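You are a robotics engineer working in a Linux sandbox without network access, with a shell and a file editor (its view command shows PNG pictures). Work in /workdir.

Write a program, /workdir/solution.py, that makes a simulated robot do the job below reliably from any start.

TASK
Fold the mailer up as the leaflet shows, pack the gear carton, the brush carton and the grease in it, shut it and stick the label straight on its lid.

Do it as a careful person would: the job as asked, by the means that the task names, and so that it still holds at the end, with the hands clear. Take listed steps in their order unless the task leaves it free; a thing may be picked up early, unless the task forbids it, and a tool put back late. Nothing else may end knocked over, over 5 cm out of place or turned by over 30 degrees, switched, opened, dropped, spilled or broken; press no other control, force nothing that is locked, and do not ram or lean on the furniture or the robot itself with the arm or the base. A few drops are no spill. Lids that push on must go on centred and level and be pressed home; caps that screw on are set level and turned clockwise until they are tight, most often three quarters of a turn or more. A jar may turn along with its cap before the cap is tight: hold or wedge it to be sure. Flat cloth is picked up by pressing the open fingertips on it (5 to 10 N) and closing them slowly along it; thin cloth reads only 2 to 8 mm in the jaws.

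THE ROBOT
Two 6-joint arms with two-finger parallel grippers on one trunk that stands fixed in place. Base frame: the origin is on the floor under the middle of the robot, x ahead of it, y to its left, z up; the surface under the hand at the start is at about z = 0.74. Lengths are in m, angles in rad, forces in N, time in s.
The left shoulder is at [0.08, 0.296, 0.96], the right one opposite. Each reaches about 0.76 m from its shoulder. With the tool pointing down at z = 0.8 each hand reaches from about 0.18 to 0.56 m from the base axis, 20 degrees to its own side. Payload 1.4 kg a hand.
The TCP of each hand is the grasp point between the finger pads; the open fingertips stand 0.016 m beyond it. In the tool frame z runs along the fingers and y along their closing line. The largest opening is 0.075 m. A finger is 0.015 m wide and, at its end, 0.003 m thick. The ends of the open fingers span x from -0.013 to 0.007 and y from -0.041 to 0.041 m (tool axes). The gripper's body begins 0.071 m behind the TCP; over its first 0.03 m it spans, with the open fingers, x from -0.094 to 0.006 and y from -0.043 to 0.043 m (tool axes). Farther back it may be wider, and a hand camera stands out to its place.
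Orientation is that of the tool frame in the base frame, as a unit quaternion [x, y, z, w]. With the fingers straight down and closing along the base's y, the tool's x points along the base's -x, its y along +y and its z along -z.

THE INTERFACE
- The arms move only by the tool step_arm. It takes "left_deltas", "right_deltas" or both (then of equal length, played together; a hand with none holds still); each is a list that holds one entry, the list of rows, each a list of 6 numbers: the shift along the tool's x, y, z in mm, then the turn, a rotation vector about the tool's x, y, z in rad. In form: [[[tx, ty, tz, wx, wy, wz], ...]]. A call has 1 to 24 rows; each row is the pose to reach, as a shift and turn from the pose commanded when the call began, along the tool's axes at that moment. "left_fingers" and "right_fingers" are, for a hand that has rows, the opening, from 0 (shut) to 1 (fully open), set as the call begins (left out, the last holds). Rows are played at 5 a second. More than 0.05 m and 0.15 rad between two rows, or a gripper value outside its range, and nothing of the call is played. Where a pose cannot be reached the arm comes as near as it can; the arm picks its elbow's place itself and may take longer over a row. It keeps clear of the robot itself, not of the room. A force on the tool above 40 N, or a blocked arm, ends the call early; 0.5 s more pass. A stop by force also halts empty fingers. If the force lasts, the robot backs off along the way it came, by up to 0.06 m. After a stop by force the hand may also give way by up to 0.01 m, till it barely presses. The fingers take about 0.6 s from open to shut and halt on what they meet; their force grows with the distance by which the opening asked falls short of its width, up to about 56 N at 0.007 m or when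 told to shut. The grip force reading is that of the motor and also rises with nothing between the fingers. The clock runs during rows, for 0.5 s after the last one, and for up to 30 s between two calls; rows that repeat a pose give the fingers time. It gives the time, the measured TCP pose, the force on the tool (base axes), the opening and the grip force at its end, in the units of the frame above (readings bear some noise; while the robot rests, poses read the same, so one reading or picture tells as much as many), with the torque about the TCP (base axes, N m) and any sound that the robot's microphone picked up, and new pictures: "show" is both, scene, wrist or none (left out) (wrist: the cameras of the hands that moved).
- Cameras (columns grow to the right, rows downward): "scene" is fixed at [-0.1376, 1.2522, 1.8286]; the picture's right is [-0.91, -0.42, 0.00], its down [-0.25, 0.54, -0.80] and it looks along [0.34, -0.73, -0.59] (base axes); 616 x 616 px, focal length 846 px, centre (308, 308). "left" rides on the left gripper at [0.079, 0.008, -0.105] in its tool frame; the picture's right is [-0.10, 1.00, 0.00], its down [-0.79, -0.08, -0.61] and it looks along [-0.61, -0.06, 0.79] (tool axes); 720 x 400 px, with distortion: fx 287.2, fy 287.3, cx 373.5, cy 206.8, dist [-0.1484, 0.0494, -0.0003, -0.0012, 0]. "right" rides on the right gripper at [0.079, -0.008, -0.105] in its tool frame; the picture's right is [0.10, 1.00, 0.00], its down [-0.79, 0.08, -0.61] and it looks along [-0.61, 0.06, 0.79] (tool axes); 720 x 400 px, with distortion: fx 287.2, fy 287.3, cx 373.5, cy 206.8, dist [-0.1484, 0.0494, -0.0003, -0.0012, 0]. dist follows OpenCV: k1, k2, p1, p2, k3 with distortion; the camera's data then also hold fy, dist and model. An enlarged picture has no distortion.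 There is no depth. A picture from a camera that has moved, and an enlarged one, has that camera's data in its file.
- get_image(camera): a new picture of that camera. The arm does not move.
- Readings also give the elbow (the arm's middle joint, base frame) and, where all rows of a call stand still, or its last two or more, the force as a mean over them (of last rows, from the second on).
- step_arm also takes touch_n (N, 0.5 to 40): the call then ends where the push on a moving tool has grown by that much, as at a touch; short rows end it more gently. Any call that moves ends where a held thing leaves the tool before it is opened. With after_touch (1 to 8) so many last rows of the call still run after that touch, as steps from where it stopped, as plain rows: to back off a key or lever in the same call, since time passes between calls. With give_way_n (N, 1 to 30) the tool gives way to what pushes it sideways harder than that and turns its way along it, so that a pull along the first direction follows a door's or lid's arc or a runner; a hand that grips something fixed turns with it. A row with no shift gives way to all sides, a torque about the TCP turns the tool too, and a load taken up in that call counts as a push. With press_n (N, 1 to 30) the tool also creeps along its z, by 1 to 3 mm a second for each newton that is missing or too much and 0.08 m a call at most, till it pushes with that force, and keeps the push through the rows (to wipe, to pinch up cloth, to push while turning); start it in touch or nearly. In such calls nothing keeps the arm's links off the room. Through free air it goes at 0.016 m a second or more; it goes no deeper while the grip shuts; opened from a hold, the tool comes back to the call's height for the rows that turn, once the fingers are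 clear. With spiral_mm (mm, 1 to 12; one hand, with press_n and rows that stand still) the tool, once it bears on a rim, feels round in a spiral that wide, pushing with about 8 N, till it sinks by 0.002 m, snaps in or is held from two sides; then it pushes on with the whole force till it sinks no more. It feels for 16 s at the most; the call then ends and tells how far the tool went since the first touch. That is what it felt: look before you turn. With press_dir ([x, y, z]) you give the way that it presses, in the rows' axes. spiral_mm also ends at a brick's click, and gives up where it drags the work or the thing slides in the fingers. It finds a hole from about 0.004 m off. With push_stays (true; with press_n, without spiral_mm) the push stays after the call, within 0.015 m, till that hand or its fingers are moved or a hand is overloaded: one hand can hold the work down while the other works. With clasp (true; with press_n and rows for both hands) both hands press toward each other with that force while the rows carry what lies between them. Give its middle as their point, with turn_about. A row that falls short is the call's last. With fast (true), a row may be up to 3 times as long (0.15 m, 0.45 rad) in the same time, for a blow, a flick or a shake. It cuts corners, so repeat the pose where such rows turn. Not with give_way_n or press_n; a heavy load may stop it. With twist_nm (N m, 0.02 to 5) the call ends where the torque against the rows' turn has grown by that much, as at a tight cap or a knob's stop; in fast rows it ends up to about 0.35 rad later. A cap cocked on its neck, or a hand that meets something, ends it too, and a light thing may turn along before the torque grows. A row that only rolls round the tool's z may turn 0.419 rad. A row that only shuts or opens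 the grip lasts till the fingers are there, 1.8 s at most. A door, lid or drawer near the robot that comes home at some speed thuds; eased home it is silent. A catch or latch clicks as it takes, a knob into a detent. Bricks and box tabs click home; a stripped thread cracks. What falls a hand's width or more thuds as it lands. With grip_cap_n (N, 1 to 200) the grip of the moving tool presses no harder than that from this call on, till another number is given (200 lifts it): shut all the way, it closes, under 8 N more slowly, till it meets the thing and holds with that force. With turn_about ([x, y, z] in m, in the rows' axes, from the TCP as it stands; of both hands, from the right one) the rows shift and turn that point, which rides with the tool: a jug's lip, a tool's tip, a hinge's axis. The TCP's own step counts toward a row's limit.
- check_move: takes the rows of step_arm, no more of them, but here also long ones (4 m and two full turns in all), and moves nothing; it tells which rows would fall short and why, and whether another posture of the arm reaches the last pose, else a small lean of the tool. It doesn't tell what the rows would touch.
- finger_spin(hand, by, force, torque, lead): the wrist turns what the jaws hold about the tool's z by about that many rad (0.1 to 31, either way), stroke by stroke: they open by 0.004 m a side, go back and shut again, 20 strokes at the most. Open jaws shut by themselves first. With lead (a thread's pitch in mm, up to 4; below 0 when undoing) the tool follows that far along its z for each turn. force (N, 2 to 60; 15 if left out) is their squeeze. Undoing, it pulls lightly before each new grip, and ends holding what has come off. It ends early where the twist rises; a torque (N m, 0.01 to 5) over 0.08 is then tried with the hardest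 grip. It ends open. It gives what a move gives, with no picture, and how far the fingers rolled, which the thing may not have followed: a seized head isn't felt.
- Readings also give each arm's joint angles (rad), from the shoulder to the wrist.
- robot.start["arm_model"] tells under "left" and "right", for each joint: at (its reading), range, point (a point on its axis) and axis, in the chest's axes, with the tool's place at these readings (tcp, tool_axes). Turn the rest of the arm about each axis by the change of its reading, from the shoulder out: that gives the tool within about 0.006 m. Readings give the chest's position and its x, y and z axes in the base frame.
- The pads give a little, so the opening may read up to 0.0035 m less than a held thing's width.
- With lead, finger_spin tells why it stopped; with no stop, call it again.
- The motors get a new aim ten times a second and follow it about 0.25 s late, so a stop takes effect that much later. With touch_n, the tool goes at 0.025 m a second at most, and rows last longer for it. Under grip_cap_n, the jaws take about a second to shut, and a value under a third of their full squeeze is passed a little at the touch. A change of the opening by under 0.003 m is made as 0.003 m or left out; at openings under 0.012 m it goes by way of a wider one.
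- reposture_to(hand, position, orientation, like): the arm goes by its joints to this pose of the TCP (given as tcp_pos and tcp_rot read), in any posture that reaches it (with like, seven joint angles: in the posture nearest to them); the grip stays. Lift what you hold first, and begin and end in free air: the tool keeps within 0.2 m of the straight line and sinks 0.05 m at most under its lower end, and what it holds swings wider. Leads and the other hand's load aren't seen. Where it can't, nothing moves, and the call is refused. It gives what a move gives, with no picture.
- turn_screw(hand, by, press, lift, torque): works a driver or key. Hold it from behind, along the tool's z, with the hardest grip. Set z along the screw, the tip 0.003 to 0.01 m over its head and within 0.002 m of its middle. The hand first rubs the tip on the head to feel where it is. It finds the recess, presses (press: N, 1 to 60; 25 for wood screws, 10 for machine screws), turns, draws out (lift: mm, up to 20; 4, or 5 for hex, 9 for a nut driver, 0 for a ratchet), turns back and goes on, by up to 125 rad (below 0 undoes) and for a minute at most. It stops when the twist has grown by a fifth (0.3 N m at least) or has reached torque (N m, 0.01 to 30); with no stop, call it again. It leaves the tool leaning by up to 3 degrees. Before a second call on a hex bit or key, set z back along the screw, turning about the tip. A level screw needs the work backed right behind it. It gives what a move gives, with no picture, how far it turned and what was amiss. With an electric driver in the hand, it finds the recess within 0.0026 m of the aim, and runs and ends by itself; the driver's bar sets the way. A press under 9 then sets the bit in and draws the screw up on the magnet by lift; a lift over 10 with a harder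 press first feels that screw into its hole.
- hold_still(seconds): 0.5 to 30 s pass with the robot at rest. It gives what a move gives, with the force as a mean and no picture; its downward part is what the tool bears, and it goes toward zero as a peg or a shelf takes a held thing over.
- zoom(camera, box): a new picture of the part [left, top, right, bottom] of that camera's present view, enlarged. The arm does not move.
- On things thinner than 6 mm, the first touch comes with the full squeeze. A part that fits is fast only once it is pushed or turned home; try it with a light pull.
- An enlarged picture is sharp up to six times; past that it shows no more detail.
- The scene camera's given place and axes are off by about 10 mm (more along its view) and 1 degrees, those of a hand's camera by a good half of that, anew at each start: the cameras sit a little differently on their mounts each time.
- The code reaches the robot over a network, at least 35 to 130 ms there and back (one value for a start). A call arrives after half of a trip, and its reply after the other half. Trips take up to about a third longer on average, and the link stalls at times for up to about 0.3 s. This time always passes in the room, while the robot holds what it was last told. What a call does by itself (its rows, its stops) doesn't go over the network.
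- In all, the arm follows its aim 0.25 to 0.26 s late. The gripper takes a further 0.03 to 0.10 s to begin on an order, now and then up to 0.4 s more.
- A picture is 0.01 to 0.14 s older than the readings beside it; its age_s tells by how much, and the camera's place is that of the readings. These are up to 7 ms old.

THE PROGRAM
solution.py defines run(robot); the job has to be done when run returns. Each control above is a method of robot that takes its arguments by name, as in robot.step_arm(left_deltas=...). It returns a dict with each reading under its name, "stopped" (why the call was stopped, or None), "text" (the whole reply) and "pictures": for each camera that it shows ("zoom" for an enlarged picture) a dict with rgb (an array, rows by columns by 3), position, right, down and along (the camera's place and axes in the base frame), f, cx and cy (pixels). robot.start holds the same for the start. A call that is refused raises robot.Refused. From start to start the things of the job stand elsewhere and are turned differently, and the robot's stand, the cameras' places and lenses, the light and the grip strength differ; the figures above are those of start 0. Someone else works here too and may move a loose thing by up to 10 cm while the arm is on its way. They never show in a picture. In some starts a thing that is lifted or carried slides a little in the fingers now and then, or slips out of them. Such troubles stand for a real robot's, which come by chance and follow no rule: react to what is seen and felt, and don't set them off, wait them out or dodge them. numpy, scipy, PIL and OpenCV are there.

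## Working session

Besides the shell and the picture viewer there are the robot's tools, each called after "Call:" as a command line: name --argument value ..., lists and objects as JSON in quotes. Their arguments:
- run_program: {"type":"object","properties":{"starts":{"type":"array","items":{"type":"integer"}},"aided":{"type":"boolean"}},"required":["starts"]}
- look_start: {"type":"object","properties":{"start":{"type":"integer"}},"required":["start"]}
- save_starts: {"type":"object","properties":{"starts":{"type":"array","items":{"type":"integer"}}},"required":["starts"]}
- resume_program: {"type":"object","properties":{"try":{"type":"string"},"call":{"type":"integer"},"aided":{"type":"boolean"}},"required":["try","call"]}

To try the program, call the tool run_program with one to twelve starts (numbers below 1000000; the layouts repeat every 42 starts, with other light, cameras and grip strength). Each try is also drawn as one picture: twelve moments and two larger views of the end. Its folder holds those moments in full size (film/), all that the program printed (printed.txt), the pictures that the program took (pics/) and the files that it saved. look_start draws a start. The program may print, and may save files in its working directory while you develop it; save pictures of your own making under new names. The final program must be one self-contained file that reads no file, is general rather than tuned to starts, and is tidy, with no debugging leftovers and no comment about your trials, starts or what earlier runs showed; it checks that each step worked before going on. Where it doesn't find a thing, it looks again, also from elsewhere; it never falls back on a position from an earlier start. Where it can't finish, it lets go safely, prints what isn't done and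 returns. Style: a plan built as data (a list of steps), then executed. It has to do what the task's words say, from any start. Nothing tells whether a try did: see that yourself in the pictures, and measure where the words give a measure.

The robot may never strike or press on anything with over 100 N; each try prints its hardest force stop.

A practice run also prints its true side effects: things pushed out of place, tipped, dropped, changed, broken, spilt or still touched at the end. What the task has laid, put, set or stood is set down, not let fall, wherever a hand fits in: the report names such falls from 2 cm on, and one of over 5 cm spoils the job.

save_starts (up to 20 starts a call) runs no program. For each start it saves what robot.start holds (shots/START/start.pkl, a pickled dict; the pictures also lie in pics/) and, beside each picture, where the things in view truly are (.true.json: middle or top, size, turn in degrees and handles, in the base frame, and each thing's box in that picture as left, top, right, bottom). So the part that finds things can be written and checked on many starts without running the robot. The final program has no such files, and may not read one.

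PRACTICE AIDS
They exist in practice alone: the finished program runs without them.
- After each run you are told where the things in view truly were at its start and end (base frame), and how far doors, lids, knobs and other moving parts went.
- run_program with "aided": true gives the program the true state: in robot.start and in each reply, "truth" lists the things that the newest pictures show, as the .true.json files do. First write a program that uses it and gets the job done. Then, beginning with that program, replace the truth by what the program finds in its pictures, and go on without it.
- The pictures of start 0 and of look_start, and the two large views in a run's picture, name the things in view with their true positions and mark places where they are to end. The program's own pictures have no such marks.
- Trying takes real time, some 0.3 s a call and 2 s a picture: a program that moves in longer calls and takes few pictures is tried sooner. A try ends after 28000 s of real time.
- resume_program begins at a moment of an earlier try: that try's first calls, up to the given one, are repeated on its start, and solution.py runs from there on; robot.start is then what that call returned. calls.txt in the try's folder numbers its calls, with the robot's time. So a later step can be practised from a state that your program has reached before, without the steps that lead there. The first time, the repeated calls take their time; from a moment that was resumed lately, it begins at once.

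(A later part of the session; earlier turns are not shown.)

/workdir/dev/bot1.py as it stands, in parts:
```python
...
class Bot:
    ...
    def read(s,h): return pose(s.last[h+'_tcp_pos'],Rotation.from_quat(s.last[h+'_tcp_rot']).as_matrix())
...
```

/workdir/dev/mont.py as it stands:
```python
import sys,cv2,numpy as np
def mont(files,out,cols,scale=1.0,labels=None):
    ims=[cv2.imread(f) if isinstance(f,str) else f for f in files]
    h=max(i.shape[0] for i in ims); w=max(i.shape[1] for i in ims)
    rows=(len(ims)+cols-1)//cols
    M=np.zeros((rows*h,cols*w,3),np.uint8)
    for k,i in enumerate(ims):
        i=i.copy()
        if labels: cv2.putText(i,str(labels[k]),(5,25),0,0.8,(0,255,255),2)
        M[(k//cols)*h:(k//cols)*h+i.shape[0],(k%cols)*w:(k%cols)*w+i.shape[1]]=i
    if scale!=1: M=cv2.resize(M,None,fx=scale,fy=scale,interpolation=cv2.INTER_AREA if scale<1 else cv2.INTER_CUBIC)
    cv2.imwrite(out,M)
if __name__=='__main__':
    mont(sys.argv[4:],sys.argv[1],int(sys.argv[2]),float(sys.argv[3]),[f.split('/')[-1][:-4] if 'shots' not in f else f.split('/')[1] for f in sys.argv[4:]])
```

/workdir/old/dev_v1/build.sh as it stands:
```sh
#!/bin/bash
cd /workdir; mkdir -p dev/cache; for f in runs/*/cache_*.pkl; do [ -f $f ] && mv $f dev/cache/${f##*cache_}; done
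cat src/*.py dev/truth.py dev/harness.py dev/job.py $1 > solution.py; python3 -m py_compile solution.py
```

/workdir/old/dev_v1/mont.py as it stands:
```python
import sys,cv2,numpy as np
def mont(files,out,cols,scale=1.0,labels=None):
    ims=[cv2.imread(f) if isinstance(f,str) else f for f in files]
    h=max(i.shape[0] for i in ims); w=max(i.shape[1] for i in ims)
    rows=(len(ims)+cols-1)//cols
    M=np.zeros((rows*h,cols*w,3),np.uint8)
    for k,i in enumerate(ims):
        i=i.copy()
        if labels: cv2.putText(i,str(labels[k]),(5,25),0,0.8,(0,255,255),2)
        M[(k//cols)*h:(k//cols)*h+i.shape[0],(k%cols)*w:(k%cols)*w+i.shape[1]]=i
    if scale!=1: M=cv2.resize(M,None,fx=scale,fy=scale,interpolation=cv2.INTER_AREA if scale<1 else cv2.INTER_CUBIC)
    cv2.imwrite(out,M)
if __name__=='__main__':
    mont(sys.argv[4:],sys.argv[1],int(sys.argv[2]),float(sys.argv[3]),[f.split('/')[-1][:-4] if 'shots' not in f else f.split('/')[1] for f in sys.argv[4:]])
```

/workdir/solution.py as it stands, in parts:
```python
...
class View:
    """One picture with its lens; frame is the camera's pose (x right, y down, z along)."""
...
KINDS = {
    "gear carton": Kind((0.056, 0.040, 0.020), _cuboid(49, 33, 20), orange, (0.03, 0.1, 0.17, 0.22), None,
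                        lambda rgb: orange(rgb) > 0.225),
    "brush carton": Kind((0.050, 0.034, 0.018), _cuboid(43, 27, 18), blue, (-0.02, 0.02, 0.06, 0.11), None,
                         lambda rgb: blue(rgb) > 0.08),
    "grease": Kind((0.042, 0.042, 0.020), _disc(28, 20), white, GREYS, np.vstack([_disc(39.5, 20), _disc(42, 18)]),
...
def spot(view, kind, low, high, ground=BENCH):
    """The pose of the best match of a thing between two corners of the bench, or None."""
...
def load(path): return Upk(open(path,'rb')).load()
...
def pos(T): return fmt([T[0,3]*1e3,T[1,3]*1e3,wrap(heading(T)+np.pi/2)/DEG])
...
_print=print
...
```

```bash
cd /workdir; sed -n '28,62p' runs/088_start20/log.txt | cut -c1-160; ls runs/088_start20/pics | grep png | sed -n '30,62p' | tr '\n' ' '; grep -E 'get_image|zoom' runs/088_start20/calls.txt | awk '$1>60 && $1<130' | tr '\n' ';'
```

```text
!!!! Setback at 'lift the front wall': the left hand has no proper grip
  let go 84
   measure [90, 91] [278 -17 -24] moved[-0.6 0.6 0.1] 0.2s sc 193 ag 0.98 err[-0.6 0.6 0.0] front=-0(0)
  take L-1 Bridge 91
   measure [94, 95] [277 -16 -24] moved[-0.3 -0.7 -0.1] 0.1s sc 142 ag 1.00 err[-0.8 -0.1 -0.1] 
     . 96 R [-90 -2 15] m[-2 2 -2] F[-1 0 -2] w47.6  box[0.8 0.1 0.1]
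     . 97 R [-90 -2 10] m[-2 2 -2] F[-1 0 -2] w47.6  box[0.8 0.1 0.1]
   felt [0.3 0.6 0.0] 100
     . 101 R [-90 -0 2] m[-2 0 3] F[0 -0 -4] w34.0  box[3.4 0.5 0.0]
     . 102 R [-90 0 2] m[-2 -0 1] F[-0 -0 0] w34.0  box[3.4 0.5 0.0]
  carry to [377 83 44] 102
     . 105 R [-163 -35 5] m[-2 1 -1] F[-0 0 -0] w34.0  box[-128.4 50.4 67.8] tilt 1
     . 106 R [-92 -2 5] m[0 2 -1] F[-0 0 -0] w34.0  box[-0.0 -2.0 0.2] tilt 1
   measure [108, 109, 110] [375 80 44] moved[0.4 -3.4 0.1] 0.1s sc 209 ag 0.96 err[0.3 -1.5 -0.1] 
  set aside brush carton 110
     . 111 R [-93 2 4] m[0 1 -0] F[0 -0 0] w49.9  box[-0.3 1.5 0.1]
     . 112 R [-91 4 73] m[-1 -0 0] F[-0 0 -0] w49.9  box[-0.2 1.5 0.1]
     . 117 L [5 106 74] m[0 -1 2] F[-0 -0 1] w75.0  box[-0.3 1.5 0.1]
   notice brush carton 118 False 
   notice brush carton 120 False 
   notice brush carton 122 False 
   notice brush carton 125 [485 320 124] [-0.6 0.1 -1.7]
     . 127 L [-97 245 74] m[-0 1 1] F[-0 -0 1] w66.0  box[-0.4 1.4 -0.1]
   notice brush carton 128 [485 318 125] [-1.2 -1.7 -0.2]
     . 129 L [-96 245 40] m[1 -0 1] F[-0 -0 1] w66.0  box[-0.4 1.4 -0.1]
     . 130 L [-97 244 5] m[1 1 1] F[-0 -0 1] w66.0  box[-0.4 1.4 -0.1]
     . 131 L [-97 244 3] m[2 1 3] F[0 -0 1] w33.6  box[-0.4 1.4 -0.1]
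     . 132 L [-97 244 38] m[1 1 2] F[-0 -0 1] w33.6  box[-0.4 1.4 -0.1]
     . 134 L [-86 337 19] m[1 0 2] F[0 -0 1] w33.6  box[-0.4 1.4 -0.1]
     . 135 L [-88 336 3] m[3 1 3] F[-0 -0 0] w33.6  box[-0.4 1.4 -0.1]
     . 136 L [-87 336 3] m[2 1 2] F[0 -0 1] w41.4  box[-0.4 1.4 -0.1]
     . 137 L [-87 336 66] m[2 1 -1] F[-0 -0 1] w41.4  box[-0.4 1.4 -0.1]
  put at [559 375 -180]
   route 35.6s from [375 80 44]
        lift the front wall            R+1 Bridge [375 80 44] 29 
079_right.png 084_scene.png 088_left.png 102_left.png 112_left.png 113_zoom.png 117_right.png 118_zoom.png 133_left.png 134_zoom.png 135_right.png 145_left.png 147_left.png 149_left.png 152_scene.png 155_left.png 168_left.png 169_zoom.png 211_right.png 212_zoom.png 213_left.png 219_right.png 220_zoom.png 239_left.png 240_zoom.png 241_right.png 249_left.png 250_zoom.png 271_right.png 272_zoom.png 273_left.png 277_right.png 278_zoom.png 62 134.4 s get_image;66 143.4 s get_image;69 180.1 s get_image;81 203.5 s get_image;90 222.0 s get_image;91 222.1 s zoom;94 229.2 s get_image;95 229.3 s zoom;108 256.4 s get_image;109 256.6 s zoom;110 256.6 s get_image;118 306.4 s get_image;120 309.6 s get_image;122 312.6 s get_image;125 319.2 s get_image;128 324.4 s get_image;
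```

```bash
cd /workdir; p=runs/088_start20/pics; python3 dev/mont.py v/m.png 2 0.9 $p/102_left.png $p/112_left.png $p/113_zoom.png $p/118_zoom.png $p/134_zoom.png $p/152_scene.png
```

```text
(no output)
```

View /workdir/v/m.png

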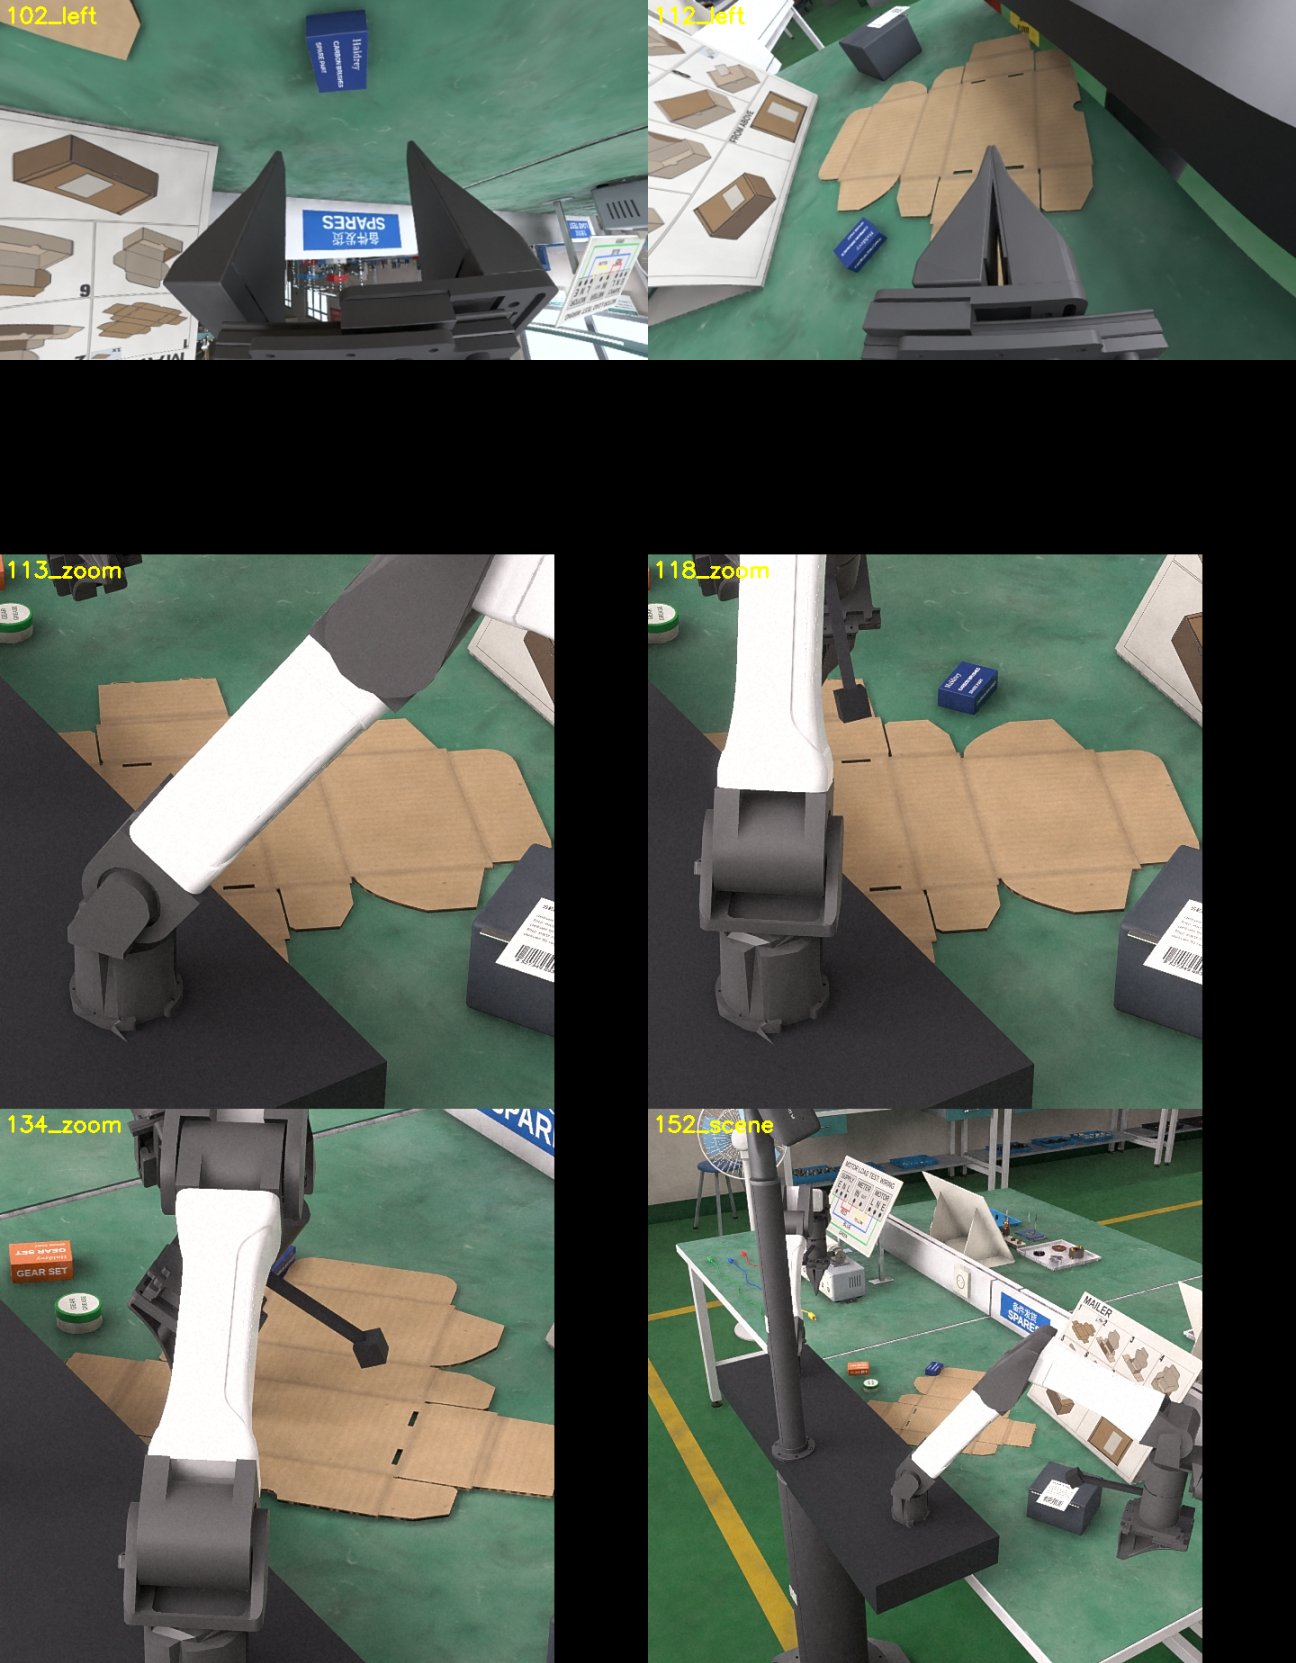

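```bash
cd /workdir; cat > /tmp/q.py <<'E'
exec(open('solution.py').read())
import json
from PIL import Image
def V(p):
    d=json.load(open(p+'.json')); d['rgb']=np.array(Image.open(p+'.png').convert('RGB')); return View(d)
for n in ['084_scene','102_left','112_left','118_zoom']:
    v=V('runs/088_start20/pics/'+n); T=spot(v,KINDS['brush carton'],(0.3,0),(0.6,0.3)); _print(n,None if T is None else pos(T))
E
python3 /tmp/q.py; sed -n '79,86p' runs/088_start20/calls.txt; cat src/hh_grasp.py; grep -l 'no proper grip' runs/0[678]*/log.txt
```

```text
084_scene None
102_left [430 147 120]
112_left [478 85 125]
118_zoom [490 57 121]
79 202.2 s step_arm
80 203.4 s step_arm
81 203.5 s get_image
82 204.6 s step_arm
83 206.4 s step_arm
84 212.2 s step_arm
85 213.3 s step_arm
86 214.3 s step_arm


# ---------------------------------------------------------------- gripping the items and the label

PACKER, LABELLER, PACK_PITCH = "left", "right", 20
Grasp = namedtuple("Grasp", "hand tip width skew")
Pinch = namedtuple("Pinch", "cast slope skew")


def item_grasps(hand, size, packing):
    """Grasps in an item's frame. To go into the box, a carton is gripped by its ends.
    The jaws may come at its sides askew: it turns square to them as they shut."""
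    facings = range(0, 360, 30) if size[0] == size[1] else (90, 270) if packing else (0, 90, 180, 270)
    leans = [(PACK_PITCH, 0)] if packing else [(-20, 0), (5, 0), (20, 0), (35, 0), (45, 0), (45, 10), (45, -10)]
    return [Grasp(hand, pose(UP * (5 + pitch / 15 + abs(roll) / 5) * MM, hand_axes(facing - 90, pitch, -roll)),
                  size[int(facing % 180 != 90)], flat_pose(0, 0, skew * DEG))
            for facing in facings for pitch, roll in leans
            for skew in ((0,) if size[0] == size[1] or facing % 180 else (0, -25, 25))]


def grasp_margins(room, name, grasp, places, boxes, angles):
    """The margins of a grasp for each of these places of the item and each of these poses of the mailer."""
    margins = np.ones((len(places), len(boxes)))
    others = [item.block for other, item in room.items.items() if other != name]
    card = [block for block in card_blocks(angles) if block.top > 0.008]
    for rise in (0, 70):
        q, leeway = room.postures(grasp.hand, raised(places @ grasp.tip, rise))
        margins = np.minimum(margins, leeway[:, None])
        alive = margins.max(1) > 0
        if alive.any():
            balls = room.arms[grasp.hand].linkage.balls(q[alive], hand_balls(opening_for(grasp.width)))
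            local = np.repeat(balls[:, None, 4:], len(boxes), 1)
            local[..., :3] = (local[..., :3] - boxes[:, None, :3, 3]) @ boxes[:, :3, :3]
            to_card = least_gaps(card, local.reshape(-1, *local.shape[2:])).reshape(-1, len(boxes))
            to_room = np.minimum(room.gaps(balls), 2 * least_gaps(others, balls))
            margins[alive] = np.minimum(np.minimum(margins[alive], to_card), to_room[:, None])
    return margins


def packing_margins(room, name, places, boxes, angles):
    return np.max([grasp_margins(room, name, grasp, places, boxes, angles)
                   for grasp in item_grasps(PACKER, room.items[name].size, True)], 0)


def picking_margin(room, name, grasp):
    return grasp_margins(room, name, grasp, (room.items[name].frame @ grasp.skew)[None], room.box[None], room.angles)[0, 0]


def side_place(room, name, box, angles, sweeps):
    """A grasp, and a place to take an item to that is clear of the sweeps (rehearsals with poses of the mailer)
    and from which it can be packed with the mailer at this pose and these angles."""
    item = room.items[name]
    grid = np.mgrid[room.edge + 0.06:0.66:0.025, -0.05:0.6:0.025, 0:np.pi:np.pi / 8].reshape(3, -1).T
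    places = pose(-UP * CARD / 2) @ flat_poses(grid[grid[:, 0] > 0.23])
    margins = packing_margins(room, name, places, box[None], angles)[:, 0]
    for other, thing in room.items.items():
        if other != name:
            margins = np.minimum(margins, np.linalg.norm(places[:, :2, 3] - thing.frame[:2, 3], axis=1) - 0.085)
    places, margins = places[margins > 0], margins[margins > 0]
    for rehearsal, boxes in sweeps:
        for local in np.linalg.inv(places) @ boxes[:, None]:
            margins = np.minimum(margins, rehearsal.footprint_margins(Thing(np.eye(4), item.size), local))
    places, margins, best = places[margins > 0], margins[margins > 0], (np.inf, None, None)
    distances = np.linalg.norm(places[:, :2, 3] - item.frame[:2, 3], axis=1)
    for grasp in [grasp for hand in HANDS for grasp in item_grasps(hand, item.size, False)]:
        picking = picking_margin(room, name, grasp)
        if picking > 0 and len(places):
            putting = grasp_margins(room, name, grasp, places, room.box[None], room.angles)[:, 0]
            oddness = abs(heading(grasp.skew)) + 3 * abs(grasp.tip[2, 1]) + max(0.0, grasp.tip[2, 0])
            costs = penalty(picking) + penalty(np.minimum(margins, putting)) + 0.3 * distances + oddness
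            best = min(best, (costs.min(), grasp, places[costs.argmin()]), key=lambda way: way[0])
    if best[1] is None:
        raise Failed(f"the {name} can't be gripped where it lies")
    return best[1:]


def label_pinch_for(room):
    """The flattest and straightest pinch with which the hand gets at the label."""
    bare = copy(room)
    bare.feeder = None

    def cost(pinch):
        margin = Rehearsal(pinch.cast.moves(take_label_moves(pinch.slope, pinch.skew))).margins(bare, room.label[None])[0]
        return 4 * penalty(margin) + ((pinch.slope - 40) / 20) ** 2 + (pinch.skew / 40) ** 2 + 0.05 * (pinch.cast.side < 0)

    return min((Pinch(Cast(LABELLER, side), slope, skew) for side in (1, -1) for slope in (40, 50, 60, 70)
                for skew in range(-30, 31, 15)), key=cost)
runs/065_start1/log.txt
runs/065_start4/log.txt
runs/069_start12/log.txt
runs/070_start10/log.txt
runs/070_start5/log.txt
runs/070_start8/log.txt
runs/070_start9/log.txt
runs/077_start21/log.txt
runs/077_start29/log.txt
runs/077_start32/log.txt
runs/088_start20/log.txt
```

```bash
cd /workdir; wc -l src/*; cat dev/build.sh; cat /tmp/p.py
```

```text
   119 src/a_math.py
   129 src/b_card.py
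   153 src/c_view.py
   308 src/d_arm.py
   157 src/e_body.py
   259 src/f_hand.py
   382 src/g_moves.py
   183 src/h_rehearse.py
    87 src/hh_grasp.py
   127 src/i_route.py
   166 src/j_pilot.py
   116 src/k_things.py
   211 src/l_fit.py
   340 src/m_job.py
    87 src/n_survey.py
   319 src/o_plan.py
  3143 total
#!/bin/bash
# usage: dev/build.sh ['python settings'] [file]
cd /workdir; for f in runs/*/cache_*.pkl; do [ -f $f ] && mv $f dev/cache/${f##*cache_}; done
cat src/*.py dev/truth.py dev/harness.py $2 > solution.py; echo "$1" >> solution.py; python3 -m py_compile solution.py
import re
def sub(f,a,b):
    s=open(f).read(); assert s.count(a)==1,(f,a,s.count(a)); open(f,'w').write(s.replace(a,b))
def cut(f,a,z,b):
    s=open(f).read(); i=s.index(a); j=s.index(z,i+1) if z else len(s); open(f,'w').write(s[:i]+b+s[j:])
```

```bash
cd /workdir; cat src/o_plan.py
```

```text
# ---------------------------------------------------------------- steps
# A step's moves serve the router's rehearsal too. After each try of a step, the pictures tell whether it is done.

class Fold:
    """Moves that leave some creases at least at the given angles. A fold with a peak goes farther at each new try."""

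    def __init__(self, script, goal, peak=None, **fixed):
        self.script, self.goal, self.peak, self.fixed = script, goal, peak, fixed

    def moves(self, angles, hold, attempt=0):
        return self.script(angles, **self.fixed, **({"peak": self.peak + 5 * attempt} if self.peak else {}))

    def reached(self, angles, short=0):
        return all(angles[crease] >= least - short for crease, least in self.goal.items())

    def done(self, job, grip, attempt):
        """After two tries a little less will do."""
        return self.reached(grip.cast.angles(job.room.angles), 3 * max(attempt - 1, 0))

    def perform(self, job, grip, attempt):
        moves = grip.cast.moves(self.moves(grip.cast.angles(job.room.angles), grip.hold, attempt))
        if not any(grip.cast.worker in move.paths for move in moves):
            job.park(grip.cast.worker)
        if not grip.hold:
            job.approach(grip.cast.worker, moves)
        job.play(moves)
        job.inspect(grip.cast.worker, list(after({}, moves)))


class Check:
    """A step that is done again if the steps after it have undone it."""

    def __init__(self, step):
        self.done, self.perform = step.done, step.perform

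    def moves(self, angles, hold):
        return []

    def reached(self, angles):
        return True


class Lock(Fold):
    """A side wall is rolled over. It is locked once both its tabs have clicked, or else if it stays up try after try."""

    def __init__(self):
        super().__init__(lock_side_moves, {"right outer": 75})
        self.stands, self.clicks = 0, 0

    def moves(self, angles, hold, attempt=None):
        return self.script(angles) + (click_side_moves() if attempt is None else [])

    def reached(self, angles):
        return False

    def done(self, job, grip, attempt):
        return set(grip.cast.angles(LOCKED)) <= job.locked

    def perform(self, job, grip, attempt):
        self.clicks -= job.rig.clicks
        try:
            super().perform(job, grip, attempt)
            self.stands = self.stands + 1 if grip.cast.angles(job.room.angles)["right outer"] > 75 else 0
            if self.stands and self.clicks + job.rig.clicks < 2:
                job.play(grip.cast.moves(click_side_moves()))
                if self.clicks + job.rig.clicks < 2:
                    job.inspect(grip.cast.worker, list(grip.cast.angles(ROLLED)))
        finally:
            self.clicks += job.rig.clicks
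        if self.stands > 4 or self.stands and self.clicks >= 2:
            job.locked |= set(grip.cast.angles(LOCKED))
            job.room.angles = {**job.room.angles, **grip.cast.angles(LOCKED)}


class Pack:
    """An item goes to its slot in the box."""

    def __init__(self, item, x):
        self.item, self.x = item, x

    def moves(self, angles, hold, side=1):
        return put_moves(hand_at(side * self.x, -4, 9, (90, PACK_PITCH, 0)), KINDS[self.item].size[0], 72)

    def reached(self, angles):
        return False

    def done(self, job, grip, attempt):
        return self.item in job.packed

    def way(self, room, planned):
        """The grasp, with either hand, and the moves that bring the item to its slot most easily; None if none do."""
        item, best = room.items[self.item], (np.inf, None)
        for cast in CASTS:
            moves = cast.moves(self.moves(room.angles, None, cast.side * planned.side))
            putting = max(Rehearsal(moves, room.angles).margins(room, room.box[None])[0], 0.003 * (cast == planned))
            for grasp in item_grasps(cast.worker, item.size, True):
                margin = min(putting, picking_margin(room, self.item, grasp)) - 0.002
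                if margin > 0:
                    ends, _ = room.postures(grasp.hand, np.array([item.frame @ grasp.tip, room.box @ moves[0].paths[grasp.hand][0][0]]))
                    cost = penalty(margin) + 0.15 * np.linalg.norm(np.diff(ends, axis=0) * JOINT_WEIGHTS)
                    best = min(best, (cost, (grasp, moves)), key=lambda way: way[0])
        return best[1]

    def perform(self, job, grip, attempt):
        room, job.packing_cast = job.room, job.packing_cast if job.packed else grip.cast

        def choose():
            if not self.way(room, job.packing_cast):
                job.set_aside(self.item, room.box, room.angles, [(rehearse(grip, [self], room.angles), room.box[None])])
            way = self.way(room, job.packing_cast)
            if not way:
                raise Failed(f"the {self.item} can't be gripped where it lies")
            return way

        moves = job.pick_up(self.item, choose)
        job.approach(job.cargo.grasp.hand, moves)
        job.play(moves)
        job.unload()
        job.locate(self.item)


class Stick:
    """The label goes from the feeder onto the lid."""

    def __init__(self, pinch):
        self.pinch, self.pinched, self.stuck = pinch, False, False
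        self.place = LID_TOP @ pose([pinch.cast.side * LABEL_MIDDLE * MM, -LABEL_LENGTH / 2, 0])

    def moves(self, angles, hold):
        return lay_label_moves(self.place, self.pinch.cast.side, self.pinch.skew) + smooth_label_moves(self.place)

    def reached(self, angles):
        return False

    def done(self, job, grip, attempt):
        return self.stuck

    def perform(self, job, grip, attempt):
        cast, slope, skew = self.pinch
        job.park(other_hand(LABELLER))
        if not self.pinched or len(job.pilot.loads[LABELLER]) or self.seen_on_lid(job) is None:
            self.fetch(job)
            lay = cast.moves(lay_label_moves(self.place, cast.side, skew))
            job.approach(LABELLER, lay)
            job.play(lay[:2])
            job.pilot.loads[LABELLER] = NO_LOAD
            job.play(lay[2:])
            job.park(other_hand(LABELLER))
        smooth = cast.moves(smooth_label_moves(self.place))
        job.approach(LABELLER, smooth)
        job.play(smooth)
        job.inspect(LABELLER, ["lid"])
        label = self.seen_on_lid(job)
        self.stuck = label is not None
        if self.stuck and abs(wrap(heading(label), np.pi)) > 5 * DEG:
            print("The label is on the lid, but not straight.")

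    def fetch(self, job):
        """A label that was pinched before, and is neither on the lid nor on the feeder, still sticks to the fingers."""
        cast, slope, skew = self.pinch
        moves = cast.moves(take_label_moves(slope, skew))
        if not self.pinched:
            job.find("label")
            job.play(moves[:2], job.room.label)
        moves, self.pinched, job.pilot.loads[LABELLER] = moves[-1 if self.pinched else 2:], True, LABEL_LOAD
        job.play(moves, job.room.label)
        if job.notice("label", job.look(LABELLER)):
            self.pinched, job.pilot.loads[LABELLER] = False, NO_LOAD
            raise Failed("the label is still on the feeder")

    @staticmethod
    def seen_on_lid(job):
        """The label's pose in the box frame, if it shows on the lid."""
        kind, box = KINDS["label"], job.room.box
        lid = apply(box @ LID_TOP, _cuboid(160, 100, 0))
        for look in (partial(job.zoom, lid), partial(job.look_at, LABELLER, lid + 0.004 * UP)):
            place = spot(look(), kind, box[:2, 3] - 0.05, box[:2, 3] + 0.05, lid[:, 2].mean() - kind.size[2])
            if place is not None and np.linalg.norm((place - box)[:2, 3]) < 0.07:
                return inverse(box) @ place


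class Phase:
    """Steps that are done with one grip at one place, and the holds that can carry the mailer there."""

    def __init__(self, title, steps, holds=(None,), sides=(1, -1), workers=HANDS, carriers=(), regrips=1):
        self.title, self.steps, self.regrips = title, steps, regrips
        self.grips = [Grip(Cast(worker, side), hold) for worker in workers for side in sides for hold in holds]
        self.carriers = [Grip(cast, hold) for cast in CASTS for hold in carriers]
        self.packs = [step.item for step in steps if isinstance(step, Pack)]

    def steps_left(self, grip, angles):
        return [step for step in self.steps if not step.reached(grip.cast.angles(angles))] or self.steps[-1:]


def build_plan(pinch):
    """The leaflet's steps. Moves are written for the right side; side -1 mirrors them."""
    ears = [Fold(ear_moves, {f"right {end} ear": 83}, 161, end=end) for end in ("front", "back")]
    ears.append(Check(ears[0]))
    raise_side = Fold(raise_side_moves, {"right outer": 32})
    wing = Fold(wing_moves, {"right wing": 78}, 152)
    wall = [WALL_PINCH]
    return [
        Phase("lift the front wall", [Fold(lift_front_moves, {"front": 26}, 78)], BRIDGES[:1], carriers=BRIDGES, regrips=3),
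        Phase("lift the back wall", [Fold(lift_back_moves, {"back": 26}, 65)], BRIDGES[:1], carriers=BRIDGES, regrips=2),
        Phase("raise the front wall", [Fold(front_moves, {"front": 74}, 148)], [FLOOR_PIN], carriers=BRIDGES),
        Phase("raise the back wall", [Fold(back_moves, {"back": 78}, 150)], [FLAP_PIN], carriers=wall),
        Phase("turn in the right ears", ears, wall, [1], carriers=wall),
        Phase("turn in the left ears", ears, wall, [-1], carriers=wall),
        Phase("roll and lock the left wall", [raise_side, Fold(square_back_moves, {"back": 84}, 93), Lock()], wall, [-1], carriers=wall),
        Phase("roll and lock the right wall", [raise_side, Lock()], wall, [1], carriers=wall),
        Phase("pack the three items", [Pack(item, x) for item, x in zip(ITEMS, (-49, -1, 49))], workers=[PACKER], carriers=wall),
        Phase("turn in the lid's right wing", [wing], [TUCK_PINCH], [1], carriers=wall),
        Phase("turn in the lid's left wing", [wing, Fold(bend_tuck_moves, {"tuck": 25}, 74)], [TUCK_PINCH], [-1]),
        Phase("lower the lid", [Fold(lower_lid_moves, {"lid": 32})]),
        Phase("tuck the flap in", [Fold(curl_tuck_moves, {"tuck": 67}, 136), Fold(tuck_in_moves, {"lid": 62, "tuck": 86}, 117)], [BACKSTOP]),
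        Phase("press the lid home", [Fold(press_lid_moves, {"lid": 87})]),
        Phase("stick the label on", [Stick(pinch)], sides=[pinch.cast.side], workers=[LABELLER], carriers=[CLASP]),
    ]


# ---------------------------------------------------------------- carrying the plan out

class Foreman:
    """Takes the job through the plan's phases, and finds a new route whenever the mailer has left the old one."""

    def __init__(self, job, plan):
        self.job, self.plan, self.stops = job, list(plan), []

    def on_route(self):
        room, stop = self.job.room, self.stops[0]
        if stop.legs:
            return apart(room.box, stop.legs[0].boxes[0]) < 0.02
        return not self.plan[0].carriers or (apart(room.box, stop.box) < 0.025 and self.margin() > 0.002)

    def margin(self):
        """The room for the rest of this phase, with the mailer as it now lies."""
        room, grip = self.job.room, self.stops[0].grip
        rehearsal = rehearse(grip, self.plan[0].steps_left(grip, room.angles), room.angles)
        return min([rehearsal.margins(room, room.box[None])[0]]
                   + [rehearsal.footprint_margins(item, room.box[None])[0] + 0.004 for item in room.items.values()])

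    def creases_in_play(self):
        if not self.stops:
            return []
        cast, hold = self.stops[0].grip
        angles = cast.angles(self.job.room.angles)
        return list(cast.angles(after({}, [move for step in self.plan[0].steps for move in step.moves(angles, hold)])))

    def route(self):
        stops, aside = Router(self.job.room, self.plan).best()
        if not stops and not (self.stops and not self.stops[0].legs):
            raise Failed("the hands find no place at which to fold the mailer")
        self.stops = stops or self.stops
        sweeps = [(stop.rehearsal, stop.box[None]) for stop in self.stops]
        sweeps += [(leg.rehearsal, leg.boxes) for stop in self.stops for leg in stop.legs]
        for name in aside if stops else ():
            packing = next(stop for phase, stop in zip(self.plan, self.stops) if phase.packs)
            self.job.set_aside(name, packing.box, packing.rehearsal.start, sweeps)

    def arrive(self):
        for _ in range(3):
            if not self.stops or not self.on_route():
                self.route()
            while self.stops[0].legs and self.on_route():
                self.job.take(self.stops[0].legs[0].grip)
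                if self.on_route():
                    self.job.carry(self.stops[0].legs.pop(0))
            if not self.stops[0].legs and self.on_route():
                return

    def work(self):
        job = self.job
        for step in self.plan[0].steps:
            for attempt in range(4):
                if self.stops and step.done(job, self.stops[0].grip, attempt):
                    break
                if attempt == 3:
                    raise Failed("the card doesn't stay as it should")
                self.arrive()
                grip = self.stops[0].grip
                if job.grip != grip:
                    job.take(grip)
                    if grip.hold in (WALL_PINCH, TUCK_PINCH):
                        job.inspect(grip.cast.worker)
                step.perform(job, grip, attempt)

    def carry_out(self):
        setbacks = 0
        while self.plan:
            try:
                if setbacks:
                    self.job.let_go()
                    self.job.take_stock(self.creases_in_play())
                self.work()
            except Failed as trouble:
                setbacks += 1
                print(f"Setback at '{self.plan[0].title}': {trouble}")
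                if setbacks > 3:
                    raise
            else:
                setbacks = 0
                del self.plan[0], self.stops[0]


def run(robot):
    job, foreman = Job(robot), None
    try:
        get_ready(job)
        foreman = Foreman(job, build_plan(label_pinch_for(job.room)))
        foreman.carry_out()
    except (Failed, robot.Refused) as trouble:
        left = ", ".join(phase.title for phase in foreman.plan) if foreman else "the whole job"
        print(f"Stopped because {trouble}. Not done: {left}.")
    with suppress(Failed, robot.Refused):
        job.let_go()
        for name in HANDS:
            job.park(name)
```

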